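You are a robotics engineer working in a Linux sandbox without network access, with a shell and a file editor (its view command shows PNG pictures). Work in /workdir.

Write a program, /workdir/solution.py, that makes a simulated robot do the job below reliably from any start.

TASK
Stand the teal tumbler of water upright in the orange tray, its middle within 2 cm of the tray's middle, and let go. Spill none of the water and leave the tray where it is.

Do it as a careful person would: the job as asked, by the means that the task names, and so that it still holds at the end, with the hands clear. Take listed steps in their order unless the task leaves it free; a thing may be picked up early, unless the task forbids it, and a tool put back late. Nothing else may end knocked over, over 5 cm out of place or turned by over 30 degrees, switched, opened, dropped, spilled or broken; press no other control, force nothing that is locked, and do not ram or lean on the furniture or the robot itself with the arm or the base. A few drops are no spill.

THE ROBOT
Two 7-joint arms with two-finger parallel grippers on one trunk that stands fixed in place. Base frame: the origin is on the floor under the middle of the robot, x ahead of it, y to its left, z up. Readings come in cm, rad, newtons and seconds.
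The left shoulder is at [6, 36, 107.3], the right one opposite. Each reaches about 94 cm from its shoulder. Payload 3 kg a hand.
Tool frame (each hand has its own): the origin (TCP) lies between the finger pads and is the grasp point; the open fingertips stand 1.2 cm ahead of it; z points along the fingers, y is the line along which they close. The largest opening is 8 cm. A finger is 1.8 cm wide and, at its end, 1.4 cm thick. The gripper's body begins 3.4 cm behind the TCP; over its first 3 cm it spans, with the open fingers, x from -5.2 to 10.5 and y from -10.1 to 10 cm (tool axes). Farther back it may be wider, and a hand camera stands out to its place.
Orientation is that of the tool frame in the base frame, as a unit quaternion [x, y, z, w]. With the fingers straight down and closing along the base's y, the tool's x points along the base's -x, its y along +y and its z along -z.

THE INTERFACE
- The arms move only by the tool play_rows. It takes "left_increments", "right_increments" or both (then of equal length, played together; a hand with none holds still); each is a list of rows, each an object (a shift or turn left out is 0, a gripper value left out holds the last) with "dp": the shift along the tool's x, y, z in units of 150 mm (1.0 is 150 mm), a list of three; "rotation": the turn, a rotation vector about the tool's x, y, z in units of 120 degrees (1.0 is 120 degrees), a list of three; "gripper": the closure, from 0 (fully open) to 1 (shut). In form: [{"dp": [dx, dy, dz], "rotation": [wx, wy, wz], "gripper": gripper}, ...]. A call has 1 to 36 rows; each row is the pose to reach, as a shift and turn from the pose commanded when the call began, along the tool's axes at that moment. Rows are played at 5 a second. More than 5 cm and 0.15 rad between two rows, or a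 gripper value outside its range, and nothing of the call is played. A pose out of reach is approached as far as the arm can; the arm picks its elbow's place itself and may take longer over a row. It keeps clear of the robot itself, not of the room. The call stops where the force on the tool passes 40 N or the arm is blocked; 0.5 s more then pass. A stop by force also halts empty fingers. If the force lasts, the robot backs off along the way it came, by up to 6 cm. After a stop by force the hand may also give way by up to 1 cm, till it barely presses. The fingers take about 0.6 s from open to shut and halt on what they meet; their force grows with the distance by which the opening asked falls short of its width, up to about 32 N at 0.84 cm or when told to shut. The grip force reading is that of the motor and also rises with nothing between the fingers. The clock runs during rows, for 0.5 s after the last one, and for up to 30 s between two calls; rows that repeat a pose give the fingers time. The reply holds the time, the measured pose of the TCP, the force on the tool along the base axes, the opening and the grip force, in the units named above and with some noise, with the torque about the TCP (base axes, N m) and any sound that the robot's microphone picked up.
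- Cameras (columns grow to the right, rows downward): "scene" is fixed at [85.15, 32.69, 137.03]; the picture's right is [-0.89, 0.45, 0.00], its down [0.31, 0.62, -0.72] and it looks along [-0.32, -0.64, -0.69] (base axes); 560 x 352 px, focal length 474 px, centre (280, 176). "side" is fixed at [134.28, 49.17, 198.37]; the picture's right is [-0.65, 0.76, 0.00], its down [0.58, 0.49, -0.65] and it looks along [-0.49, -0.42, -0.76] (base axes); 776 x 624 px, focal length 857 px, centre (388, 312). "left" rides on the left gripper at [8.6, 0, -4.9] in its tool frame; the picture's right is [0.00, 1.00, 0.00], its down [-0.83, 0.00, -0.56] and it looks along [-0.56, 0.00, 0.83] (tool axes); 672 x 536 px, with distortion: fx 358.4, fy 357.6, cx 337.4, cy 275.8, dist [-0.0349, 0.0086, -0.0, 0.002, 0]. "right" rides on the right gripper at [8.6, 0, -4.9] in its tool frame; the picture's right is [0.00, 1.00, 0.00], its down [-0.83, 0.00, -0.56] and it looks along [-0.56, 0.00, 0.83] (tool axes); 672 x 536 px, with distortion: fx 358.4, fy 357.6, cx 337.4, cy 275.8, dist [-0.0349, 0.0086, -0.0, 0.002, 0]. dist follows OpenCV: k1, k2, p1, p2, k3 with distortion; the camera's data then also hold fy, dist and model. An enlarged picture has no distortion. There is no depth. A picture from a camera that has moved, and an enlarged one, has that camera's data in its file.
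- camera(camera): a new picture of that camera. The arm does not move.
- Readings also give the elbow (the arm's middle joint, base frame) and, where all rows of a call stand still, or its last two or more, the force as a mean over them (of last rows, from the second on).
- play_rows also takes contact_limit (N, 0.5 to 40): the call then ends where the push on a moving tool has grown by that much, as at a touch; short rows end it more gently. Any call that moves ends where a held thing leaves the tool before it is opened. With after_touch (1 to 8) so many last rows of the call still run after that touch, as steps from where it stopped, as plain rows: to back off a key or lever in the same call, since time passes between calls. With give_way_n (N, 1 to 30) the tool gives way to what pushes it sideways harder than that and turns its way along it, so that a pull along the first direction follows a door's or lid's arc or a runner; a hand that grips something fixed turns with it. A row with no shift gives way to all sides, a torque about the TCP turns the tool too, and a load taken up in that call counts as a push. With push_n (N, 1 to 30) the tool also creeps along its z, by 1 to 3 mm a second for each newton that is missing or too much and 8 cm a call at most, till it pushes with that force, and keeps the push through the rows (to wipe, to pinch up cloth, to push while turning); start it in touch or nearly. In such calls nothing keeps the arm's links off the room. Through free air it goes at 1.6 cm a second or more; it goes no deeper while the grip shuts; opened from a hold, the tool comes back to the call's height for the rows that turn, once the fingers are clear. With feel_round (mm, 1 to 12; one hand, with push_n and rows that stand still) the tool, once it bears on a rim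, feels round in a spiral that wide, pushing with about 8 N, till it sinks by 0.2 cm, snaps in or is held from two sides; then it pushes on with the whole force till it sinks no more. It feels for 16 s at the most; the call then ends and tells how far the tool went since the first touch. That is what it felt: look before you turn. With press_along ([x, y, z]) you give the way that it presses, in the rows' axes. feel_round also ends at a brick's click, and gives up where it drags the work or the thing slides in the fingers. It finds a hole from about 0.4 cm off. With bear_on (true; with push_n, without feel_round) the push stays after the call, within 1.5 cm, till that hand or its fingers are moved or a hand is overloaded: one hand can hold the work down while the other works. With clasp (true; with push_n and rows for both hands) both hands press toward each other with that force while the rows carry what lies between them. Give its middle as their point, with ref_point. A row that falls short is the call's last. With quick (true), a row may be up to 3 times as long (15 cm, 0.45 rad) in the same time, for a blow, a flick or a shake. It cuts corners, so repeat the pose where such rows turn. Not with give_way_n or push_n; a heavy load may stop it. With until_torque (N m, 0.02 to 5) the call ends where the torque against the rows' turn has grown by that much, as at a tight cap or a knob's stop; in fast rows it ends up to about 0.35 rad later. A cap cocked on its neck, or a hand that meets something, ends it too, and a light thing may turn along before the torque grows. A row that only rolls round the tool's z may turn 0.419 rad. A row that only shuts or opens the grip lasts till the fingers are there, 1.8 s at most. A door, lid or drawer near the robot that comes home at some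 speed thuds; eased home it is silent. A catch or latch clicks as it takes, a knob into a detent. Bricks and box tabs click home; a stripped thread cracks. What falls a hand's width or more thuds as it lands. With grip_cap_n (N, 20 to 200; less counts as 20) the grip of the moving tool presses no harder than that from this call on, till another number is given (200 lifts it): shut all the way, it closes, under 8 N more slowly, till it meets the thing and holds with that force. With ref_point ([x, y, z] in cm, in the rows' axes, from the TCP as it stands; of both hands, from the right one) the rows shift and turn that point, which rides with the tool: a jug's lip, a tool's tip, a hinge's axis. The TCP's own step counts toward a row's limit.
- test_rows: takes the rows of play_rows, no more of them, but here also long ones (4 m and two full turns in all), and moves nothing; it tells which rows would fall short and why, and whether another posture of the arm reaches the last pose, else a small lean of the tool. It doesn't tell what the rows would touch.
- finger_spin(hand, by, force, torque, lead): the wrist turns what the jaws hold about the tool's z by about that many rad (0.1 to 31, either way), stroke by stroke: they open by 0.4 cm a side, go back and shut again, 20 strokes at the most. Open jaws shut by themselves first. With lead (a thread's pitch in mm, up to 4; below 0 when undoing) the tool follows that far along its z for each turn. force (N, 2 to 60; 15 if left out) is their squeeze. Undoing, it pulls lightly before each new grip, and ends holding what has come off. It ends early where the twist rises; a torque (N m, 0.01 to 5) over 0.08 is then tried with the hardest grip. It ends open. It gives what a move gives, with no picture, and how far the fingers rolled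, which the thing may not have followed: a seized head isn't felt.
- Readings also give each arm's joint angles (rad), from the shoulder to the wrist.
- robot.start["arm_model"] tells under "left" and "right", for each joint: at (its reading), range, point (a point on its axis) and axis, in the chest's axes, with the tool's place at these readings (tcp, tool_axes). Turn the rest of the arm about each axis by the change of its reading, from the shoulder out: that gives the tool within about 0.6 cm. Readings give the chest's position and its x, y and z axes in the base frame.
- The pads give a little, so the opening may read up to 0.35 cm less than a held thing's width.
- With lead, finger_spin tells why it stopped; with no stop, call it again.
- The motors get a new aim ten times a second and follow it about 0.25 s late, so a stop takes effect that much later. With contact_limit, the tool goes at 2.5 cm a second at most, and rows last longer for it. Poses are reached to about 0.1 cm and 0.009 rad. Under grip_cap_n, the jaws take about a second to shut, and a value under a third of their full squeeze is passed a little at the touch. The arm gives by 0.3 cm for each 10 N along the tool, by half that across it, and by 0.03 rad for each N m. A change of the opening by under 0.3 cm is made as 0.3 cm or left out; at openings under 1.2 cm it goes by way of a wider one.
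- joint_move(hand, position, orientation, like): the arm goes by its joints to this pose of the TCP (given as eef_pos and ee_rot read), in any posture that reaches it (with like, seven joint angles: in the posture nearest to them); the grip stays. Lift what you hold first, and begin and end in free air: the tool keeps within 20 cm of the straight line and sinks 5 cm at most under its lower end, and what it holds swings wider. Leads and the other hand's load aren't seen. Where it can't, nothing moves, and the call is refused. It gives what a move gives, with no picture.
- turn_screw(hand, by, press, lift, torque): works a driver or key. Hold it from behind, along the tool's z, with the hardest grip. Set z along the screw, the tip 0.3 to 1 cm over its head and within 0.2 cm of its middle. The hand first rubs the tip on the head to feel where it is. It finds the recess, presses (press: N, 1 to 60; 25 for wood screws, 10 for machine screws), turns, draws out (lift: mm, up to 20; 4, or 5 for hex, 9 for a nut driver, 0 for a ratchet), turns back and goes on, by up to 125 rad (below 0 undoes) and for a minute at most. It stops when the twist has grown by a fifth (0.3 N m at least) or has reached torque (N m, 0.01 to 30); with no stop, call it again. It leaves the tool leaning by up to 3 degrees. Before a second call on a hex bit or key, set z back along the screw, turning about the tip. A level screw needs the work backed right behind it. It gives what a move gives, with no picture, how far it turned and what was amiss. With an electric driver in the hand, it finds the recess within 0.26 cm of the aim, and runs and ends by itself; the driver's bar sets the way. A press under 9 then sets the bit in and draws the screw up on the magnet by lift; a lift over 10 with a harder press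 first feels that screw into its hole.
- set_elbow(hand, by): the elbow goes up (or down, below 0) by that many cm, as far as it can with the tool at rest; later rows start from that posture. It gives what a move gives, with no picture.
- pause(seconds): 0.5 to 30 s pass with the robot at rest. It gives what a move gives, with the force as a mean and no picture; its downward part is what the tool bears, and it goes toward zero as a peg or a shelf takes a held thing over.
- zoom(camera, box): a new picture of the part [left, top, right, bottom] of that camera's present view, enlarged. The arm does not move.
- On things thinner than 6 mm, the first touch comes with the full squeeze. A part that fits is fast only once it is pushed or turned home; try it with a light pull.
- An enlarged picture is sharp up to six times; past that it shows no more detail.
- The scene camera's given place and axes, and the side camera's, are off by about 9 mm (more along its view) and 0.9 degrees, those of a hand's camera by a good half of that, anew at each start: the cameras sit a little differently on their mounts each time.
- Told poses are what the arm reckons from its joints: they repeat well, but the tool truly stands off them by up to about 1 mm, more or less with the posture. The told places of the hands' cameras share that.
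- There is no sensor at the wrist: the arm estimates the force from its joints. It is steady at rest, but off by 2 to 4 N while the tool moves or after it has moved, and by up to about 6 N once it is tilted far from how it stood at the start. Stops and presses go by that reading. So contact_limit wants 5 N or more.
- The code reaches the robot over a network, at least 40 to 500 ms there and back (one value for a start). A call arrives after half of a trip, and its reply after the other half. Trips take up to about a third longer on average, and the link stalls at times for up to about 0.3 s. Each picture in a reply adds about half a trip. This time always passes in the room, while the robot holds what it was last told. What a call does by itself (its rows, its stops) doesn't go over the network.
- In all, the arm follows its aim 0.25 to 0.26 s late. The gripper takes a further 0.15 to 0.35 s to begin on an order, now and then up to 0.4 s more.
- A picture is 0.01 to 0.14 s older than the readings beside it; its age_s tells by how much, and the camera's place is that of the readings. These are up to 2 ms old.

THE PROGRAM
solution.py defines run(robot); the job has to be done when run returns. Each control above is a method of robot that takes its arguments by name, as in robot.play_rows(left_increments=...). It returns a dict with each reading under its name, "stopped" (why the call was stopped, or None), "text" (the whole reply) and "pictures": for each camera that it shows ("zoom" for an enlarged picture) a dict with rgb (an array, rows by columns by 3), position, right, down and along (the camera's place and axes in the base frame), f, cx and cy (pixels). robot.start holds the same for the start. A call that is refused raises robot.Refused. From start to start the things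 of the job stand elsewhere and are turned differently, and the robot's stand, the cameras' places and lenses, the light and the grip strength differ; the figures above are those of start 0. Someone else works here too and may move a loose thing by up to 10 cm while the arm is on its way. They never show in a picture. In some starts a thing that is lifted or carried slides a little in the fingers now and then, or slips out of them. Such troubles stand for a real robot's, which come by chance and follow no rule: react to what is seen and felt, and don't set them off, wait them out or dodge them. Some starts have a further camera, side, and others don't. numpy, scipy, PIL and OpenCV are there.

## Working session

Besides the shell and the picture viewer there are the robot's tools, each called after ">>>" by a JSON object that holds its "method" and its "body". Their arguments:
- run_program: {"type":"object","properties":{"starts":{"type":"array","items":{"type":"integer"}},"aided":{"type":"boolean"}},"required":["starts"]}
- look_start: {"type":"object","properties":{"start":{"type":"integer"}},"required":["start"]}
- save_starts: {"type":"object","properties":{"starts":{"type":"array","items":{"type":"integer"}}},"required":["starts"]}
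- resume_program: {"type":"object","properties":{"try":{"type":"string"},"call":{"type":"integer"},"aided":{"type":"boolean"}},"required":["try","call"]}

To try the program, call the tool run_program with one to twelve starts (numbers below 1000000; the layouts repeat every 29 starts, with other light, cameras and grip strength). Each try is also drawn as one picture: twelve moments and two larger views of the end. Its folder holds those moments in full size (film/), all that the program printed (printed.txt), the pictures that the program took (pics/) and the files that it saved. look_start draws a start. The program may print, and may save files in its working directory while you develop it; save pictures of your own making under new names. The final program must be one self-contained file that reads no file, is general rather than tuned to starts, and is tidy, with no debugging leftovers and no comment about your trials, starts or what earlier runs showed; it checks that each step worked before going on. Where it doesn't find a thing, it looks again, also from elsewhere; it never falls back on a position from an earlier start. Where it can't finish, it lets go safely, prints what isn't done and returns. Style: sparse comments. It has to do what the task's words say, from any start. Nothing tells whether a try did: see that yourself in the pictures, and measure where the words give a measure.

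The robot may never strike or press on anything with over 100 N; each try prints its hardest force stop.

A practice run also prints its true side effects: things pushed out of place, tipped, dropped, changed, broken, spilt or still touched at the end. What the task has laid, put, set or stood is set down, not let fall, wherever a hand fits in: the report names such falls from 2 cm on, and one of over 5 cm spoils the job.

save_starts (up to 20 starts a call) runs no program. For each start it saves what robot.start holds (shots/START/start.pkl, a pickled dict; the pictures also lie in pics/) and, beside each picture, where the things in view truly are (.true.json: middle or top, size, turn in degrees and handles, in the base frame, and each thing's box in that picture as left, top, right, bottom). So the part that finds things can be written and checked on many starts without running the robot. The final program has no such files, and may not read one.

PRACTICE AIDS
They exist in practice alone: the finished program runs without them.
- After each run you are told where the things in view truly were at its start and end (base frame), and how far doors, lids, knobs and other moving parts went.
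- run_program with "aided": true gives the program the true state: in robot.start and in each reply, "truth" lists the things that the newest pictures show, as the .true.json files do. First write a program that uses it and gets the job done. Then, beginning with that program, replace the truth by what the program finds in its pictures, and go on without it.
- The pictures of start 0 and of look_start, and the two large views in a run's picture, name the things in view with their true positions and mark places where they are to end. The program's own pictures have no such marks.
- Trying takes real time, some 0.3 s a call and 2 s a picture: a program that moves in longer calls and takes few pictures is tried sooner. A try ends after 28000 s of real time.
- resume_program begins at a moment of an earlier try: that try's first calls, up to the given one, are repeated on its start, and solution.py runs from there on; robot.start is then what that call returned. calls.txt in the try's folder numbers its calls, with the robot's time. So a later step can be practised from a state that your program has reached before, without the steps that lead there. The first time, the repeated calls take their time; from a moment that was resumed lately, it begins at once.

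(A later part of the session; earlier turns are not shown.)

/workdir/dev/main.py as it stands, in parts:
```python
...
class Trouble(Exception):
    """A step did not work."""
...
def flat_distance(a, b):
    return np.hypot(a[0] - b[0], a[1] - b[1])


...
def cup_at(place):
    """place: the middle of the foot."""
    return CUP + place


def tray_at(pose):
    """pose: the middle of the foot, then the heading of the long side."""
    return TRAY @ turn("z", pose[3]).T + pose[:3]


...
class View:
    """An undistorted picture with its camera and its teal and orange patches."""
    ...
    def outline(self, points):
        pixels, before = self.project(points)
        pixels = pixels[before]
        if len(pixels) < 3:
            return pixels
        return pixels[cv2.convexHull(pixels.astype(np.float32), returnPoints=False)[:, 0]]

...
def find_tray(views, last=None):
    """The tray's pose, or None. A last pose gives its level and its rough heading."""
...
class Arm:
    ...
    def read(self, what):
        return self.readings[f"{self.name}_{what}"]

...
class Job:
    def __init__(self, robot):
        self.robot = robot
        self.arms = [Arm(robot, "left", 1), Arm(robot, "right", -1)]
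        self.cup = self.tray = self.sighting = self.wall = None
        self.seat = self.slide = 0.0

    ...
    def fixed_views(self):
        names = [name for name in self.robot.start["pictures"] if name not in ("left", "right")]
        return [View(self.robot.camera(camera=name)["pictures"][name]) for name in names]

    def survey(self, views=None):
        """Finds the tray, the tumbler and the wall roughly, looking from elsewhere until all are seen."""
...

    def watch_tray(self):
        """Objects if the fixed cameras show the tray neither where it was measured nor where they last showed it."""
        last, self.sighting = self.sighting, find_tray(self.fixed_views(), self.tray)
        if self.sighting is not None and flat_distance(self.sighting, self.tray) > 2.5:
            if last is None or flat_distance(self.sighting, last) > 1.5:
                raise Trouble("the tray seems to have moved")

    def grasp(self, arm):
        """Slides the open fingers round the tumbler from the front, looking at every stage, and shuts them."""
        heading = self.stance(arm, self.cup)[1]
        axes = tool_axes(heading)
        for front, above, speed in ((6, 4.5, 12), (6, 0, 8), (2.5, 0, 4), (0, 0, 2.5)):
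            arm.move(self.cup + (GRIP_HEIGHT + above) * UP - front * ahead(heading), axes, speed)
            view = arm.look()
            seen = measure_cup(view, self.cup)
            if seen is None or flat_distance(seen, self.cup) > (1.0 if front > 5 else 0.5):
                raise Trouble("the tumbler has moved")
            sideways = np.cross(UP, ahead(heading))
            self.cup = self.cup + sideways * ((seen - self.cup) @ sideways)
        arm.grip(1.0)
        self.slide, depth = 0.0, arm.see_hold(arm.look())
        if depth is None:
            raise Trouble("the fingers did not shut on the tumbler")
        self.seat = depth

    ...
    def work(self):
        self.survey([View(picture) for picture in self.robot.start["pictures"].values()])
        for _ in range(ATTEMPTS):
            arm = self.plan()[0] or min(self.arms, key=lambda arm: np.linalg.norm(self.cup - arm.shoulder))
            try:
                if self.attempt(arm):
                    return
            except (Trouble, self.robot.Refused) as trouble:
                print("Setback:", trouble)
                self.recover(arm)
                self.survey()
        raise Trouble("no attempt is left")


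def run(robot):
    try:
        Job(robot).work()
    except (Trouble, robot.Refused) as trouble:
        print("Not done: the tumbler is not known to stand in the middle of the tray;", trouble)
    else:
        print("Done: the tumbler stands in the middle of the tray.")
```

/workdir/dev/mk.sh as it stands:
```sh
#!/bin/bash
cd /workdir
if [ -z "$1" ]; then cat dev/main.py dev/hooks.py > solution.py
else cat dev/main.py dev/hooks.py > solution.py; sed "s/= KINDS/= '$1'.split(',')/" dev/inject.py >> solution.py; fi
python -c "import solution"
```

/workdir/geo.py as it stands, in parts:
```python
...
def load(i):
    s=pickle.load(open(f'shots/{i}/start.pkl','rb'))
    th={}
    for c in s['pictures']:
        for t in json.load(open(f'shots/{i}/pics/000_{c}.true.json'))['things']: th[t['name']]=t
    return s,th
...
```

```bash
cd /workdir; for s in 11 19; do echo == $s; grep -v -E "hold \[|plan " runs/018_start$s/trace.txt | grep -v "measure_cup (a" | cut -c1-170; done; grep -h measure_cup runs/018*/trace.txt | grep -o "float64([0-9.]*" | cut -d'(' -f2 | sort | head -5; python - <<'E'
import pickle, numpy as np
np.set_printoptions(precision=2, suppress=True, linewidth=200)
s,L=pickle.load(open('runs/018_start11/log.pkl','rb'))
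for i,(n,k,r) in enumerate(L):
    if n=='play_rows' and 'left_increments' in k:
        print(i+1, len(k['left_increments']), r['clock'], r['left_eef_pos'], np.array(r['left_joint angles']), r['left_elbow'])
E
```

```text
== 11
[0] find_tray 3 [66.27 33.5  65.7  90.8 ]
[0] survey cup [ 76.44 -19.82  65.69] tray [66.27 33.5  65.7  90.8 ] wall [-0.52 78.76]
[14] inspect right cup [ 70.58 -12.57  65.28] room 9.5 tray [66.27 33.5  65.28 90.8 ] wall [-0.02 80.1 ] mount [-0.17  0.1   0.16 -0.24 -0.16 -0.15]
[31] find_tray 1 [66.66 33.26 65.09 91.36] dev 0.46
[31] inspect left cup [ 70.59 -12.56  65.06] room 9.6 tray [66.66 33.26 65.09 91.36] wall [ 0.48 80.04] mount [-0.34  0.36  0.1  -0.19  0.    0.91]
[46] see_hold 7.772653547252553 w 7.2 F 18.1 at [ 70.63 -12.58  72.94]
[46] grasp [ 70.59 -12.61  65.06]
*** inject tray_near
[47] find_tray 1 [72.72 28.74 65.09 90.6 ] dev 13.94
[47] carry TROUBLE the tray seems to have moved
[51] recover [ 62.15 -12.71  80.05]
[56] find_tray 3 [69.95 30.14 67.53 91.37]
[56] survey cup [ 70.06 -12.63  66.75] tray [69.95 30.14 67.53 91.37] wall [ 0.48 80.04]
[72] find_tray 1 [66.61 33.16 65.09 91.53] dev 4.50
[72] inspect left cup [ 70.56 -12.63  65.07] room 9.3 tray [66.61 33.16 65.09 91.53] wall [-0.02 79.85] mount [-0.32  0.53  0.08 -0.54  0.22  0.79]
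[87] see_hold 7.7121855241860455 w 7.2 F 18.1 at [ 70.6  -12.59  72.98]
[87] grasp [ 70.56 -12.62  65.07]
[88] find_tray 1 [72.7  28.73 65.09 90.92] dev 7.53
[92] see_hold 7.702341280567919 w 7.2 F 18.2 at [71.8  12.19 77.08]
[92] find_tray 1 [68.09 35.31 65.08 85.69] dev 2.61
[92] bring [71.86 12.18 65.09] slide -0.01
[95] see_hold 7.724855975429119 w 7.2 F 17.8 at [66.69 33.17 77.34]
[95] find_tray 1 [66.51 33.07 65.16 91.03] dev 0.14
[95] bring [66.61 33.16 65.49] slide 0.01
[95] carry None slide 0.01
*** inject misplace
[98] see_hold 7.664457748488329 w 7.2 F 18.3 at [63.16 39.15 77.39]
[98] find_tray 1 [66.84 33.16 65.09 89.11] dev 0.23
[98] bring [63.12 39.16 65.49] slide -0.05
   call 100 stopped: stopped in row 17 (left hand): the force on the tool changed by as much as was asked; the 
[100] touch_down height over level 0.00
[102] set_down [63.12 39.16 65.49] slide -0.05
[105] find_tray 1 [66.83 33.01 65.1  91.51] dev 0.26
[105] find_cup_in_tray [62.97 39.1  65.78] 0.89 0.05
[105] check False [62.97 39.1  65.78] off 7.21
*** inject in_tray
[106] recover [49.06 39.14 87.51]
[111] find_tray 3 [66.8  32.96 65.32 91.42]
[111] survey cup [67.39 39.38 65.34] tray [66.8  32.96 65.32 91.42] wall [-0.02 79.85]
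[117] find_cup_in_tray [62.97 39.1  65.76] 0.89 0.04
[126] find_tray 1 [66.64 33.28 65.04 91.1 ] dev 0.36
[126] inspect left cup [63.16 39.23 65.43] room 16.6 tray [66.64 33.28 65.04 91.1 ] wall [-0.02 79.73] mount [-0.32  0.51  0.24 -0.58 -0.01  0.7 ]
[130] grasp TROUBLE the left hand did not get there (out of reach)
[132] recover [55.69 39.1  80.44]
[137] find_tray 3 [66.78 33.27 65.03 91.35]
[137] survey cup [66.52 39.59 64.66] tray [66.78 33.27 65.03 91.35] wall [-0.02 79.73]
[143] find_cup_in_tray [63.03 39.23 65.62] 0.94 0.04
[152] find_tray 1 [66.62 33.2  65.23 90.9 ] dev 0.18
[152] inspect left cup [63.11 39.12 65.63] room 16.5 tray [66.62 33.2  65.23 90.9 ] wall [-0.52 79.26] mount [-0.3   0.77  0.04 -0.97  0.2   0.48]
[167] see_hold 7.835597319414864 w 7.22 F 18.8 at [63.14 39.11 73.58]
[167] grasp [63.11 39.17 65.63]
[168] find_tray 1 [72.71 28.68 65.23 90.12] dev 7.59
[172] see_hold 7.686228470785509 w 7.22 F 18.4 at [66.61 33.17 77.51]
[172] find_tray 1 [66.69 33.39 65.28 90.3 ] dev 0.20
[172] bring [66.62 33.2  65.63] slide -0.15
[172] carry None slide -0.15
   call 174 stopped: stopped in row 17 (left hand): the force on the tool changed by as much as was asked; the 
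[174] touch_down height over level 0.03
[176] set_down [66.62 33.2  65.63] slide -0.15
[179] find_tray 1 [66.69 33.18 65.23 90.82] dev 0.07
[179] find_cup_in_tray [66.57 33.13 65.76] 0.98 0.07
[179] check True [66.57 33.13 65.76] off 0.13
clock 308.4
== 19
[0] find_tray 3 [ 80.29 -10.41  65.49  45.68]
[0] survey cup [ 53.68 -36.98  65.2 ] tray [ 80.29 -10.41  65.49  45.68] wall [-45.48  74.27]
[18] find_tray 1 [80.81 -9.63 65.22 44.44] dev 0.94
[18] inspect right cup [ 54.14 -36.71  65.19] room 10.9 tray [80.81 -9.63 65.22 44.44] wall [-44.98  75.12] mount [ 0.55  0.13 -1.05  0.45  0.09  0.09]
[33] see_hold 7.679284706719023 w 7.17 F 16.2 at [ 54.12 -36.7   73.1 ]
[33] grasp [ 54.14 -36.71  65.19]
*** inject tray_near
[34] find_tray 1 [80.73 -9.34 65.21 44.21] dev 7.86
[34] carry TROUBLE the tray seems to have moved
[38] recover [ 48.16 -30.7   80.13]
[43] find_tray 3 [81.06 -9.24 65.87 41.76]
[43] survey cup [ 54.07 -36.69  65.43] tray [81.06 -9.24 65.87 41.76] wall [-44.98  75.12]
[59] find_tray 1 [80.75 -9.75 65.09 44.58] dev 0.60
[59] inspect right cup [ 54.11 -36.8   65.07] room 10.7 tray [80.75 -9.75 65.09 44.58] wall [-44.98  75.01] mount [ 0.49  0.05 -0.92  0.46  0.14  0.11]
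[74] see_hold 7.687479481973538 w 7.15 F 17.2 at [ 54.08 -36.77  72.98]
[74] grasp [ 54.13 -36.78  65.07]
[75] find_tray 1 [80.65 -9.46 65.08 44.09] dev 0.31
[79] see_hold 7.731620855609851 w 7.15 F 16.9 at [ 67.99 -26.72  76.93]
[79] find_tray 1 [82.06 -9.1  65.08 43.19] dev 1.46
[79] bring [ 68.04 -26.71  65.09] slide 0.04
[82] see_hold 7.738847529524462 w 7.15 F 16.7 at [80.75 -9.73 77.44]
[82] find_tray 1 [80.86 -9.49 65.16 43.58] dev 0.28
[82] bring [80.75 -9.75 65.49] slide 0.05
[82] carry None slide 0.05
*** inject misplace
[85] see_hold 7.663310664114684 w 7.15 F 17.0 at [82.55 -3.03 77.39]
[85] find_tray 1 [80.96 -9.32 65.09 44.42] dev 0.48
[85] bring [82.51 -3.04 65.49] slide -0.02
   call 87 stopped: stopped in row 17 (right hand): the force on the tool changed by as much as was asked; the
[87] touch_down height over level 0.04
[89] set_down [82.51 -3.04 65.49] slide -0.02
[92] find_tray 1 [80.77 -9.91 65.09 44.43] dev 0.15
[92] find_cup_in_tray [82.3  -2.86 65.8 ] 0.73 0.03
[92] check False [82.3  -2.86 65.8 ] off 7.21
*** inject in_tray
[93] recover [72.61  6.89 87.42]
[98] find_tray 3 [80.77 -9.81 65.52 44.66]
[105] find_tray 3 [80.47 -9.66 66.1  44.75]
[105] survey cup [80.02 -4.71 66.46] tray [80.47 -9.66 66.1  44.75] wall [-44.98  75.01]
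[122] find_tray 1 [80.7  -9.69 65.18 44.56] dev 0.24
[122] inspect right cup [82.46 -3.04 65.59] room 14.5 tray [80.7  -9.69 65.18 44.56] wall [-45.48  74.5 ] mount [ 0.51  0.02 -0.76  0.51  0.2   0.05]
[137] see_hold 7.9091926038555735 w 7.15 F 16.3 at [82.49 -3.05 73.51]
[137] grasp [82.47 -3.03 65.59]
[138] find_tray 1 [80.67 -9.16 65.18 43.68] dev 0.53
[142] see_hold 7.939292958689242 w 7.15 F 16.9 at [80.68 -9.67 77.56]
[142] find_tray 1 [80.65 -9.41 65.18 43.79] dev 0.28
[142] bring [80.7  -9.69 65.58] slide 0.03
[142] carry None slide 0.03
   call 144 stopped: stopped in row 18 (right hand): the force on the tool changed by as much as was asked; the
[144] touch_down height over level 0.06
[146] set_down [80.7  -9.69 65.58] slide 0.03
[149] find_tray 1 [80.71 -9.62 65.18 44.53] dev 0.07
[149] find_cup_in_tray [80.65 -9.78 65.56] 0.97 0.06
[149] check True [80.65 -9.78 65.56] off 0.17
clock 209.6
0.81
0.84
0.84
0.85
0.86
1 4 2.2 [57.4, 31.07, 103.03] [ 0.08 -0.05  0.01  2.24  0.    0.95  0.09] [12.7, 35.3, 139.31]
2 7 4.6 [41.99, 36.04, 102.98] [ 0.04 -0.54 -0.04  2.71 -0.02  0.97  0.02] [-3.11, 36.71, 138.71]
17 8 37.1 [52.26, 33.5, 87.67] [ 0.07  0.11 -0.01  2.52  0.    0.51  0.05] [17.61, 35.3, 137.79]
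20 19 44.1 [56.52, -12.57, 87.29] [ 0.63  0.7   0.16  1.57 -0.14  0.88  0.84] [26.68, 19.19, 126.2]
23 9 48.8 [60.3, -12.37, 82.11] [ 0.72  0.78  0.02  1.64 -0.52  0.52  0.65] [26.99, 17.19, 123.8]
26 14 54.8 [60.36, -12.32, 82.12] [ 0.91  0.79 -0.18  1.66 -0.27  0.47  1.55] [24.61, 14.81, 123.69]
29 9 59.6 [61.41, -12.26, 79.11] [ 1.24  0.97 -0.61  1.69 -0.7   0.16  1.66] [20.1, 9.21, 119.49]
32 4 63.9 [64.6, -12.66, 77.53] [ 0.81  0.97 -0.12  1.47 -0.47  0.43  1.15] [28.0, 14.61, 118.5]
35 5 67.9 [64.56, -12.54, 72.91] [ 0.82  1.07 -0.15  1.41 -0.47  0.38  1.19] [28.4, 13.7, 115.3]
38 7 72.5 [68.06, -12.56, 72.95] [ 0.76  1.16 -0.12  1.24 -0.44  0.46  1.11] [29.89, 14.41, 112.61]
41 8 77.2 [70.63, -12.56, 72.92] [ 0.72  1.23 -0.09  1.1  -0.41  0.52  1.05] [30.89, 15.0, 110.11]
44 7 82.4 [70.63, -12.58, 72.94] [ 0.72  1.23 -0.09  1.1  -0.41  0.52  1.05] [30.9, 15.0, 110.1]
49 7 89.7 [70.63, -12.58, 72.94] [ 0.72  1.23 -0.09  1.1  -0.41  0.52  1.05] [30.9, 15.0, 110.1]
50 10 92.7 [63.66, -12.68, 78.99] [ 0.84  0.92 -0.14  1.52 -0.46  0.43  1.17] [27.0, 14.48, 119.99]
51 3 94.2 [62.15, -12.71, 80.05] [ 0.86  0.87 -0.15  1.59 -0.47  0.43  1.2 ] [26.09, 14.59, 121.61]
57 4 101.2 [62.15, -12.63, 89.95] [ 0.82  0.67 -0.09  1.64 -0.47  0.56  1.13] [24.39, 17.5, 126.89]
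58 17 105.6 [55.89, 30.03, 89.83] [ 0.13  0.15 -0.01  2.39  0.    0.61  0.13] [18.71, 34.49, 137.41]
61 17 112.1 [56.01, -12.71, 88.83] [ 0.64  0.67  0.16  1.58 -0.13  0.9   0.85] [26.11, 19.41, 127.0]
64 9 117.0 [59.72, -12.72, 83.16] [ 0.73  0.76  0.03  1.65 -0.51  0.53  0.65] [26.62, 17.4, 124.5]
67 14 123.1 [59.63, -12.6, 83.16] [ 0.92  0.76 -0.18  1.68 -0.28  0.48  1.56] [24.01, 14.99, 124.61]
70 9 128.1 [60.74, -12.55, 80.27] [ 1.24  0.93 -0.59  1.71 -0.73  0.19  1.68] [19.79, 9.59, 120.59]
73 4 132.5 [64.56, -12.65, 77.39] [ 0.81  0.97 -0.13  1.47 -0.48  0.43  1.17] [27.9, 14.49, 118.51]
76 5 136.5 [64.58, -12.64, 72.95] [ 0.81  1.07 -0.14  1.41 -0.48  0.39  1.18] [28.6, 13.79, 115.19]
79 7 141.1 [68.03, -12.59, 72.95] [ 0.75  1.15 -0.1   1.25 -0.45  0.45  1.11] [30.1, 14.61, 112.6]
82 8 145.8 [70.54, -12.56, 73.02] [ 0.71  1.22 -0.07  1.11 -0.42  0.51  1.04] [31.0, 15.2, 110.39]
85 7 150.8 [70.6, -12.59, 72.98] [ 0.71  1.23 -0.07  1.1  -0.42  0.51  1.03] [31.0, 15.19, 110.19]
89 5 155.5 [70.55, -12.6, 76.91] [ 0.71  1.13 -0.07  1.19 -0.42  0.53  1.02] [30.61, 15.51, 113.51]
90 13 159.2 [71.79, 12.22, 77.07] [ 0.42  0.82 -0.12  1.81 -0.54  0.12  0.88] [32.62, 25.21, 122.78]
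93 15 165.6 [66.67, 33.18, 77.3] [ 0.09  0.67 -0.14  2.17 -0.58 -0.16  0.59] [32.02, 34.8, 127.0]
96 4 169.4 [63.13, 39.18, 77.4] [-0.04  0.62 -0.15  2.28 -0.65 -0.25  0.52] [31.0, 38.1, 128.21]
99 4 173.8 [63.11, 39.17, 74.59] [ 0.01  0.71 -0.19  2.25 -0.61 -0.3   0.52] [32.79, 37.22, 126.0]
100 27 178.3 [63.12, 39.21, 73.39] [ 0.02  0.75 -0.2   2.23 -0.6  -0.32  0.51] [33.4, 37.01, 125.02]
101 7 180.8 [63.12, 39.2, 73.39] [ 0.04  0.75 -0.22  2.23 -0.58 -0.33  0.51] [33.51, 36.59, 124.9]
102 10 183.7 [56.05, 39.16, 79.48] [ 0.14  0.49 -0.32  2.54 -0.57 -0.38  0.46] [28.01, 35.59, 131.41]
103 6 186.1 [49.04, 39.15, 87.51] [-0.73  0.05  0.64  2.63 -0.06  0.48 -0.03] [15.4, 37.69, 138.49]
112 3 196.9 [52.88, 33.07, 87.61] [-0.61  0.16  0.65  2.5  -0.2   0.53  0.21] [18.3, 38.5, 137.51]
115 3 200.7 [53.39, 39.37, 87.34] [-0.68  0.17  0.59  2.48 -0.19  0.53  0.07] [18.41, 40.09, 137.19]
118 9 205.6 [53.02, 39.08, 82.81] [-0.15  0.3  -0.12  2.58 -1.   -0.15  0.24] [22.99, 39.51, 135.01]
121 14 211.4 [52.97, 39.15, 82.67] [-0.1   0.29 -0.07  2.66 -0.47 -0.17  0.83] [22.7, 38.31, 135.31]
124 9 219.2 [54.29, 39.19, 80.48] [-0.22  0.49  0.13  2.67 -0.03 -0.59 -0.06] [27.71, 39.8, 131.42]
127 3 224.3 [57.19, 39.12, 77.58] [ 0.02  0.61 -0.12  2.54 -0.16 -0.59  0.06] [30.8, 36.51, 128.49]
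130 5 227.6 [57.19, 39.1, 77.56] [ 0.02  0.61 -0.12  2.54 -0.16 -0.59  0.06] [30.8, 36.6, 128.5]
132 5 231.0 [55.69, 39.1, 80.44] [-0.16  0.49  0.08  2.63 -0.01 -0.56 -0.13] [28.1, 38.78, 131.19]
138 8 238.8 [52.72, 33.29, 87.45] [ 0.26  0.13 -0.19  2.51  0.05  0.51  0.02] [18.0, 34.49, 137.6]
141 3 242.4 [52.57, 39.59, 86.66] [ 0.17  0.14 -0.24  2.51  0.07  0.49 -0.13] [18.71, 35.8, 137.41]
144 9 247.4 [53.03, 39.25, 82.66] [-0.23  0.29  0.18  2.68  0.15 -0.17 -0.74] [22.59, 38.41, 135.3]
147 14 253.2 [52.96, 39.28, 82.58] [-0.26  0.3   0.31  2.64  0.62 -0.17 -0.09] [23.0, 37.91, 135.11]
150 9 260.5 [54.04, 39.25, 79.63] [ 1.27  0.9  -1.08  2.51  2.6   0.68 -1.91] [20.89, 12.2, 124.0]
153 4 265.2 [57.16, 39.15, 78.0] [ 1.07  0.84 -0.94  2.32  1.99  0.5  -1.49] [24.78, 15.71, 124.69]
156 5 269.4 [57.11, 39.16, 73.49] [ 1.01  0.96 -0.87  2.26  2.13  0.55 -1.55] [26.7, 14.8, 121.09]
159 7 274.0 [60.58, 39.2, 73.53] [ 0.96  0.99 -0.85  2.16  2.06  0.53 -1.47] [27.99, 15.41, 120.01]
162 8 278.7 [63.14, 39.12, 73.57] [ 0.92  1.02 -0.84  2.09  1.98  0.52 -1.4 ] [28.9, 15.89, 119.12]
165 7 283.9 [63.14, 39.11, 73.58] [ 0.92  1.02 -0.84  2.09  1.98  0.52 -1.41] [28.9, 15.89, 119.12]
169 5 288.7 [63.13, 39.13, 77.54] [ 0.97  0.93 -0.9   2.15  1.88  0.52 -1.35] [27.42, 16.2, 122.0]
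170 4 290.6 [66.65, 33.17, 77.48] [ 1.    0.97 -0.85  2.03  1.76  0.45 -1.14] [27.0, 14.89, 120.8]
173 4 294.9 [66.65, 33.22, 74.61] [ 0.97  1.03 -0.82  1.99  1.84  0.46 -1.18] [27.9, 14.61, 118.6]
174 25 299.3 [66.62, 33.19, 73.56] [ 0.96  1.06 -0.81  1.97  1.87  0.45 -1.2 ] [28.31, 14.6, 117.79]
175 7 301.9 [66.62, 33.19, 73.56] [ 0.96  1.06 -0.81  1.97  1.87  0.45 -1.2 ] [28.31, 14.6, 117.79]
176 10 304.9 [59.61, 33.24, 79.56] [ 1.12  0.8  -0.89  2.26  1.87  0.39 -1.3 ] [23.22, 15.23, 125.72]
177 6 306.9 [52.67, 33.44, 87.63] [ 1.46  0.61 -1.34  2.44  0.92  0.78 -0.58] [16.08, 17.4, 132.18]
```

```bash
cd /workdir; python - <<'E'
import pickle, glob, sys, json, numpy as np, cv2
sys.path.insert(0,'dev')
import main as M
print([d.split('/')[1] for d in sorted(glob.glob('shots/*/start.pkl')) if 'side' not in pickle.load(open(d,'rb'))['pictures']])
s,L=pickle.load(open('runs/018_start11/log.pkl','rb'))
tiles=[]
for pic in (s['pictures']['scene'], L[87][2]['pictures']['scene']):
    v=M.View(pic); print(pic['position'],pic['along'],pic['f'])
    img=(255*(v.rgb/255)**0.6).clip(0,255).astype(np.uint8).copy()
    for q,c in (([66.7,33.2,65.1,91],(0,255,0)),([72.7,28.7,65.1,90.9],(255,255,0))):
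        cv2.polylines(img,[v.outline(M.tray_at(np.array(q))).astype(np.int32)],True,c,1)
    cv2.polylines(img,[v.outline(M.cup_at(np.array([70.6,-12.6,65.1]))).astype(np.int32)],True,(0,255,0),1)
    tiles.append(img)
cv2.imwrite('dev/o2.png',np.hstack(tiles)[...,::-1])
E
```

```text
[]
[-18.18  79.89 148.72] [ 0.66   -0.5079 -0.5536] 483.6
[-18.18  79.89 148.72] [ 0.66   -0.5079 -0.5536] 483.6
```

View /workdir/dev/o2.png

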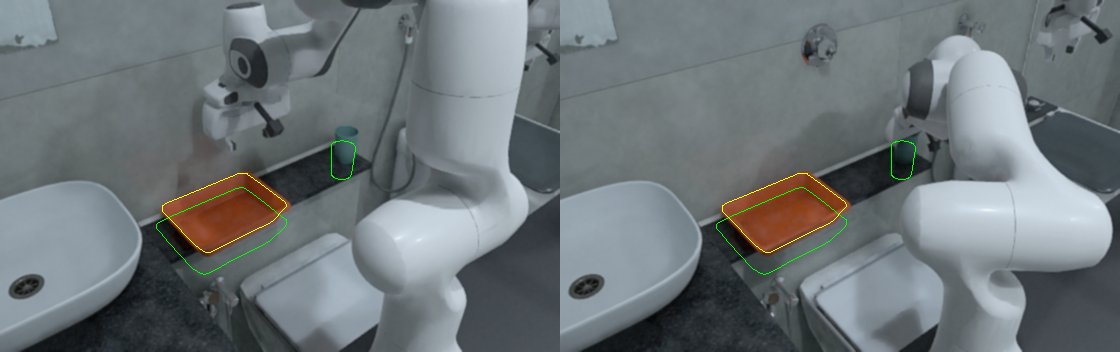

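```bash
cd /workdir; python - <<'E'
s=open('dev/main.py').read()
def rep(a,b):
    global s
    assert s.count(a)==1,(a,s.count(a))
    s=s.replace(a,b)
def between(a,b,new):
    global s
    i=s.index(a); j=s.index(b,i)
    s=s[:i]+new+s[j:]
between('    def watch_tray(','    def grasp(','''    def watch_tray(self):
        """Objects if the fixed cameras agree that the tray has moved since they were last asked."""
        earlier, self.watched = self.watched, self.fixed_views()
        poses = [[find_tray([view], self.tray) for view in pair] for pair in zip(earlier, self.watched)]
        shifts = [flat_distance(old, new) for old, new in poses if old is not None and new is not None]
        if min(shifts, default=0) > 2:
            raise Trouble("the tray has moved")

''')
rep('''        self.cup = self.tray = self.sighting = self.wall = None
''','''        self.cameras = [name for name in robot.start["pictures"] if name not in ("left", "right")]
        self.watched = [View(robot.start["pictures"][name]) for name in self.cameras]
        self.cup = self.tray = self.wall = None
''')
rep('''        names = [name for name in self.robot.start["pictures"] if name not in ("left", "right")]
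        return [View(self.robot.camera(camera=name)["pictures"][name]) for name in names]
''','''        return [View(self.robot.camera(camera=name)["pictures"][name]) for name in self.cameras]
''')
rep('''            raise Trouble("the tray seems to have moved")
''','''            raise Trouble("the tray has moved")
''')
rep('''        self.survey([View(picture) for picture in self.robot.start["pictures"].values()])
''','''        self.survey(self.watched + [View(self.robot.start["pictures"][arm.name]) for arm in self.arms])
''')
open('dev/main.py','w').write(s)
E
cat > dev/t_watch.py <<'E'
import sys, pickle, time, glob, re, numpy as np
sys.path.insert(0,'dev')
import main as M
np.set_printoptions(precision=2, suppress=True)
def one(run):
    s,L=pickle.load(open(run+'/log.pkl','rb'))
    tr=open(run+'/trace.txt').read()
    m=re.findall(r'inspect \w+ cup .* tray \[(.*?)\] wall \[(.*?)\]',tr)
    tray=np.array(m[0][0].split(),float); out=[]
    for cam in ('scene','side'):
        if cam not in s['pictures']: continue
        ref=M.find_tray([M.View(s['pictures'][cam])],tray); o=[]
        for i,(n,k,r) in enumerate(L):
            if n=='camera' and k['camera']==cam and len(o)<5:
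                f=M.find_tray([M.View(r['pictures'][cam])],tray)
                o.append(f'{i+1}:'+('None' if f is None or ref is None else f'{M.flat_distance(f,ref):.1f}'))
        out.append(f'{cam} bias {"None" if ref is None else round(M.flat_distance(ref,tray),1)} '+' '.join(o))
    return run[5:]+' | '+' | '.join(out)
from multiprocessing import Pool
with Pool(2) as P:
    for o in P.imap(one,sorted(sum((glob.glob(f'runs/{x}*') for x in sys.argv[1:]),[]))): print(o)
E
OMP_NUM_THREADS=1 python dev/t_watch.py 015 016 017 018 014
```

```text
multiprocessing.pool.RemoteTraceback: 
"""
Traceback (most recent call last):
  File "/workdir/dev/t_watch.py", line 6, in one
    s,L=pickle.load(open(run+'/log.pkl','rb'))
                    ~~~~^^^^^^^^^^^^^^^^^^^^^
FileNotFoundError: [Errno 2] No such file or directory: 'runs/014_start11/log.pkl'
"""

The above exception was the direct cause of the following exception:

Traceback (most recent call last):
  File "/workdir/dev/t_watch.py", line 21, in <module>
    for o in P.imap(one,sorted(sum((glob.glob(f'runs/{x}*') for x in sys.argv[1:]),[]))): print(o)
             ~~~~~~^^^^^^^^^^^^^^^^^^^^^^^^^^^^^^^^^^^^^^^^^^^^^^^^^^^^^^^^^^^^^^^^^^^^^
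FileNotFoundError: [Errno 2] No such file or directory: 'runs/014_start11/log.pkl'
```

```bash
cd /workdir; OMP_NUM_THREADS=1 python dev/t_watch.py 015 016 017 018
```

```text
015_start102 | scene bias 1.4 34:0.3 43:0.3 67:0.1 90:0.1 113:0.1 | side bias 1.2 35:0.2 44:0.1 68:0.3 91:0.3 114:0.3
015_start109 | scene bias 0.9 33:0.4 | side bias 0.6 34:None
015_start112 | scene bias 3.5 33:0.0 | side bias 0.3 34:0.2
015_start19 | scene bias 0.6 34:0.4 | side bias 1.8 35:0.3
015_start4 | scene bias 6.6 30:2.8 72:None | side bias 0.7 31:0.0 73:0.2
015_start7 | scene bias 0.7 34:0.1 | side bias 1.4 35:0.4
016_start12 | scene bias 1.1 34:0.0 75:0.0 88:0.0 124:0.0 129:0.0
016_start3 | scene bias 2.8 33:0.0 73:0.3 92:0.2 128:0.2 179:0.2
017_start11 | side bias 3.4 33:None 44:3.6 80:3.4
017_start19 | side bias 1.6 34:0.3 39:0.2 46:0.2 82:0.2 110:0.7
017_start2 | side bias 0.5 33:0.2 44:0.2 80:0.2 85:0.3 121:0.3
018_start11 | scene bias 7.7 47:0.1 52:0.1 88:0.1 107:0.2 133:None
018_start19 | scene bias 0.5 34:0.4 39:0.4 75:0.4 94:0.3 101:0.4
018_start3 | scene bias 2.8 33:0.0 38:0.0 74:0.0 93:0.2 128:0.2
```

```bash
cd /workdir; dev/mk.sh cup_survey,cup_inspect,unclear,mid_hop
```

```text
(no output)
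```

>>> {"method": "run_program", "body": {"starts": [4,7,28]}}

```text
start 4: the program ran to its end; ended at 274 s after 168 calls; force stops 0; side effects: none; picture: runs/019_start4/film.png
truly, at the start (base frame, cm): teal tumbler middle [75.7, -13.4, 70.1], turned -115.0 degrees; tray top [69.0, 30.2, 65.5], turned -91.0 degrees; washer lid middle [42.2, -73.0, 62.4], turned to -0.0 degrees (shut 0.0, open 104.0); washer inlet knob middle [73.2, -48.5, 100.0], turned to 0.0 degrees (shut 0.0, open 90.0); wash timer middle [70.1, -69.2, 64.1], turned to 0.0 degrees (shut 0.0, open 270.0); orange tray middle [69.0, 30.2, 68.0], turned -91.0 degrees; flush knob middle [76.5, 7.2, 104.4], slid to -0.0 (shut 0.0, open 0.8); drain dial middle [70.1, -85.0, 64.1], turned to 0.0 degrees (shut 0.0, open 60.0); inlet hose middle [73.7, -46.5, 60.9]
truly, at the end (base frame, cm): teal tumbler middle [69.1, 30.4, 70.5], turned -115.0 degrees; tray top [69.0, 30.2, 65.5], turned -91.0 degrees; orange tray middle [69.0, 30.2, 68.0], turned -91.0 degrees; washer inlet knob middle [73.2, -48.5, 100.0], turned to 0.0 degrees (shut 0.0, open 90.0); flush knob middle [76.5, 7.2, 104.4], slid to -0.0 (shut 0.0, open 0.8); hand spray lever middle [62.9, 38.8, 47.3], turned to -0.0 degrees (shut 0.0, open 8.0); angle valve knob middle [58.9, 33.2, 45.9], turned to 0.0 degrees (shut 0.0, open 90.0); chrome hand spray middle [60.1, 38.8, 45.1], turned -90.0 degrees
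truly, parts that move: washer lid turns from 0 (shut) to 104 (open) degrees: -0 at the start, -0 to -0 on the way, -0 at the end; washer inlet knob turns from 0 (shut) to 90 (open) degrees: 0 at the start, 0 to 0 on the way, 0 at the end; wash timer turns from 0 (shut) to 270 (open) degrees: 0 at the start, 0 to 0 on the way, 0 at the end; flush knob slides from 0 (shut) to 8 (open) mm: -0 at the start, -0 to -0 on the way, -0 at the end; drain dial turns from 0 (shut) to 60 (open) degrees: 0 at the start, 0 to 0 on the way, 0 at the end; angle valve knob turns from 0 (shut) to 90 (open) degrees: 0 at the start, 0 to 0 on the way, 0 at the end; hand spray lever turns from 0 (shut) to 8 (open) degrees: -0 at the start, -0 to -0 on the way, -0 at the end; toilet lid turns from 0 (shut) to 98 (open) degrees: -0 at the start, -0 to -0 on the way, -0 at the end
Setback: the tumbler has moved
Setback: injected
Done: the tumbler stands in the middle of the tray.

start 7: the program ran to its end; ended at 274 s after 168 calls; force stops 0; side effects: none; picture: runs/019_start7/film.png
truly, at the start (base frame, cm): teal tumbler middle [58.1, -32.4, 70.1], turned -125.0 degrees; tray top [83.1, -5.9, 65.5], turned 52.0 degrees; flush knob middle [69.8, -31.3, 104.4], slid to -0.0 (shut 0.0, open 0.8); orange tray middle [83.1, -5.9, 68.0], turned 52.0 degrees
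truly, at the end (base frame, cm): teal tumbler middle [84.1, -5.7, 70.5], turned -93.0 degrees; tray top [83.1, -5.9, 65.5], turned 52.0 degrees; orange tray middle [83.1, -5.9, 68.0], turned 52.0 degrees; flush knob middle [69.8, -31.3, 104.4], slid to -0.0 (shut 0.0, open 0.8); hand spray lever middle [82.5, 0.7, 47.3], turned to -0.0 degrees (shut 0.0, open 8.0); chrome hand spray middle [80.5, 2.6, 45.1], turned -135.0 degrees; angle valve knob middle [75.7, -0.4, 45.9], turned to 0.0 degrees (shut 0.0, open 90.0)
truly, parts that move: flush knob slides from 0 (shut) to 8 (open) mm: -0 at the start, -0 to -0 on the way, -0 at the end; hand spray lever turns from 0 (shut) to 8 (open) degrees: -0 at the start, -0 to -0 on the way, -0 at the end; angle valve knob turns from 0 (shut) to 90 (open) degrees: 0 at the start, 0 to 0 on the way, 0 at the end; toilet lid turns from 0 (shut) to 98 (open) degrees: -0 at the start, -0 to -0 on the way, -0 at the end; toilet seat turns from 0 (shut) to 96 (open) degrees: -0 at the start, -0 to -0 on the way, -0 at the end
Setback: the tumbler has moved
Setback: injected
Done: the tumbler stands in the middle of the tray.

start 28: the program ran to its end; ended at 238 s after 164 calls; force stops 0; side effects: none; picture: runs/019_start28/film.png
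truly, at the start (base frame, cm): teal tumbler middle [70.0, -1.8, 70.1], turned -92.0 degrees; tray top [63.9, 40.3, 65.5], turned -91.0 degrees; orange tray middle [63.9, 40.3, 68.0], turned -91.0 degrees; flush knob middle [71.5, 17.2, 104.4], slid to -0.0 (shut 0.0, open 0.8); hand spray lever middle [57.9, 48.8, 47.3], turned to -0.0 degrees (shut 0.0, open 8.0); chrome hand spray middle [55.1, 48.8, 45.1], turned -90.0 degrees; angle valve knob middle [53.9, 43.2, 45.9], turned to 0.0 degrees (shut 0.0, open 90.0)
truly, at the end (base frame, cm): teal tumbler middle [64.0, 40.3, 70.5], turned -93.0 degrees; tray top [63.9, 40.2, 65.5], turned -91.0 degrees; orange tray middle [63.9, 40.2, 68.0], turned -91.0 degrees; flush knob middle [71.5, 17.2, 104.4], slid to -0.0 (shut 0.0, open 0.8); hand spray lever middle [57.9, 48.8, 47.3], turned to -0.0 degrees (shut 0.0, open 8.0); angle valve knob middle [53.9, 43.2, 45.9], turned to 0.0 degrees (shut 0.0, open 90.0); chrome hand spray middle [55.1, 48.8, 45.1], turned -90.0 degrees
truly, parts that move: flush knob slides from 0 (shut) to 8 (open) mm: -0 at the start, -0 to -0 on the way, -0 at the end; hand spray lever turns from 0 (shut) to 8 (open) degrees: -0 at the start, -0 to -0 on the way, -0 at the end; angle valve knob turns from 0 (shut) to 90 (open) degrees: 0 at the start, 0 to 0 on the way, 0 at the end; toilet lid turns from 0 (shut) to 98 (open) degrees: -0 at the start, -0 to -0 on the way, -0 at the end; toilet seat turns from 0 (shut) to 96 (open) degrees: -0 at the start, -0 to -0 on the way, -0 at the end
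Setback: the tumbler has moved
Setback: injected
Done: the tumbler stands in the middle of the tray.
```

```bash
cd /workdir; for s in 7; do echo == $s; grep -v -E "hold \[|plan " runs/019_start$s/trace.txt | cut -c1-170 | tail -42; done; grep -h "check\|find_cup_in" runs/019_start4/trace.txt runs/019_start28/trace.txt
```

```text
== 7
[101] grasp [ 71.24 -23.49  65.17]
[103] find_tray 1 [83.74 -5.73 65.19 50.97] dev 0.59
[103] find_tray 1 [83.79 -5.67 65.19 51.02] dev 0.65
[103] find_tray 1 [81.21 -5.58 65.18 50.23] dev 1.97
[103] find_tray 1 [81.24 -5.61 65.18 50.33] dev 1.94
[107] see_hold 7.690652908534349 w 7.05 F 17.2 at [83.18 -5.89 77.47]
[107] find_tray 1 [83.85 -5.69 65.25 47.76] dev 0.71
[107] bring [83.16 -5.84 65.59] slide 0.01
*** inject mid_hop
[107] carry TROUBLE injected
   call 112 stopped: stopped in row 19 (right hand): the force on the tool changed by as much as was asked; the
[112] touch_down height over level -0.04
[114] set_down [ 71.24 -23.49  65.17] slide 0.01
[115] recover [ 65.18 -17.49  80.18]
[121] find_tray 4 [83.28 -5.83 65.06 52.55]
[121] survey cup [ 70.56 -23.19  65.42] tray [83.28 -5.83 65.06 52.55] wall [-45.46  74.7 ]
[137] find_tray 1 [83.18 -5.8  65.24 52.17] dev 0.10
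[137] inspect right cup [ 71.13 -23.6   65.22] room 7.9 tray [83.18 -5.8  65.24 52.17] wall [-44.96  74.86] mount [-0.05  0.14 -1.38 -0.35 -0.39 -0.05]
[140] measure_cup (array([-0.01,  0.  ,  0.06]), np.float64(0.96))
[143] measure_cup (array([ 0.03, -0.05,  0.22]), np.float64(0.85))
[146] measure_cup (array([-0.  ,  0.02,  0.25]), np.float64(0.86))
[149] measure_cup (array([-0.03,  0.04,  0.2 ]), np.float64(0.92))
[152] see_hold 7.691701888755207 w 7.05 F 17.7 at [ 71.15 -23.62  73.13]
[152] grasp [ 71.13 -23.6   65.22]
[154] find_tray 1 [83.83 -5.63 65.24 51.  ] dev 0.67
[154] find_tray 1 [83.83 -5.62 65.24 51.17] dev 0.67
[154] find_tray 1 [81.17 -5.55 65.23 50.35] dev 2.02
[154] find_tray 1 [81.19 -5.55 65.23 50.2 ] dev 2.01
[158] see_hold 7.683287493530795 w 7.05 F 17.2 at [83.08 -5.77 77.61]
[158] find_tray 1 [84.03 -5.77 65.29 47.04] dev 0.85
[158] bring [83.18 -5.8  65.64] slide -0.01
[161] see_hold 7.70853603606876 w 7.05 F 17.8 at [84.07 -5.77 77.63]
[161] find_tray 1 [83.59 -5.42 65.3  50.9 ] dev 0.56
[161] bring [84.03 -5.77 65.69] slide 0.02
[161] carry None slide 0.02
   call 163 stopped: stopped in row 20 (right hand): the force on the tool changed by as much as was asked; the
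[163] touch_down height over level -0.04
[165] set_down [84.03 -5.77 65.69] slide 0.02
[168] find_tray 1 [83.15 -5.73 65.3  52.1 ] dev 0.88
[168] find_cup_in_tray [84.05 -5.63 65.84] 0.96 0.05
[168] check True [84.05 -5.63 65.84] off 0.90
clock 272.9
[168] find_cup_in_tray [69.03 30.29 65.78] 0.93 0.02
[168] check True [69.03 30.29 65.78] off 0.08
[164] find_cup_in_tray [63.93 40.1  65.8 ] 0.96 0.06
[164] check True [63.93 40.1  65.8 ] off 0.12
```

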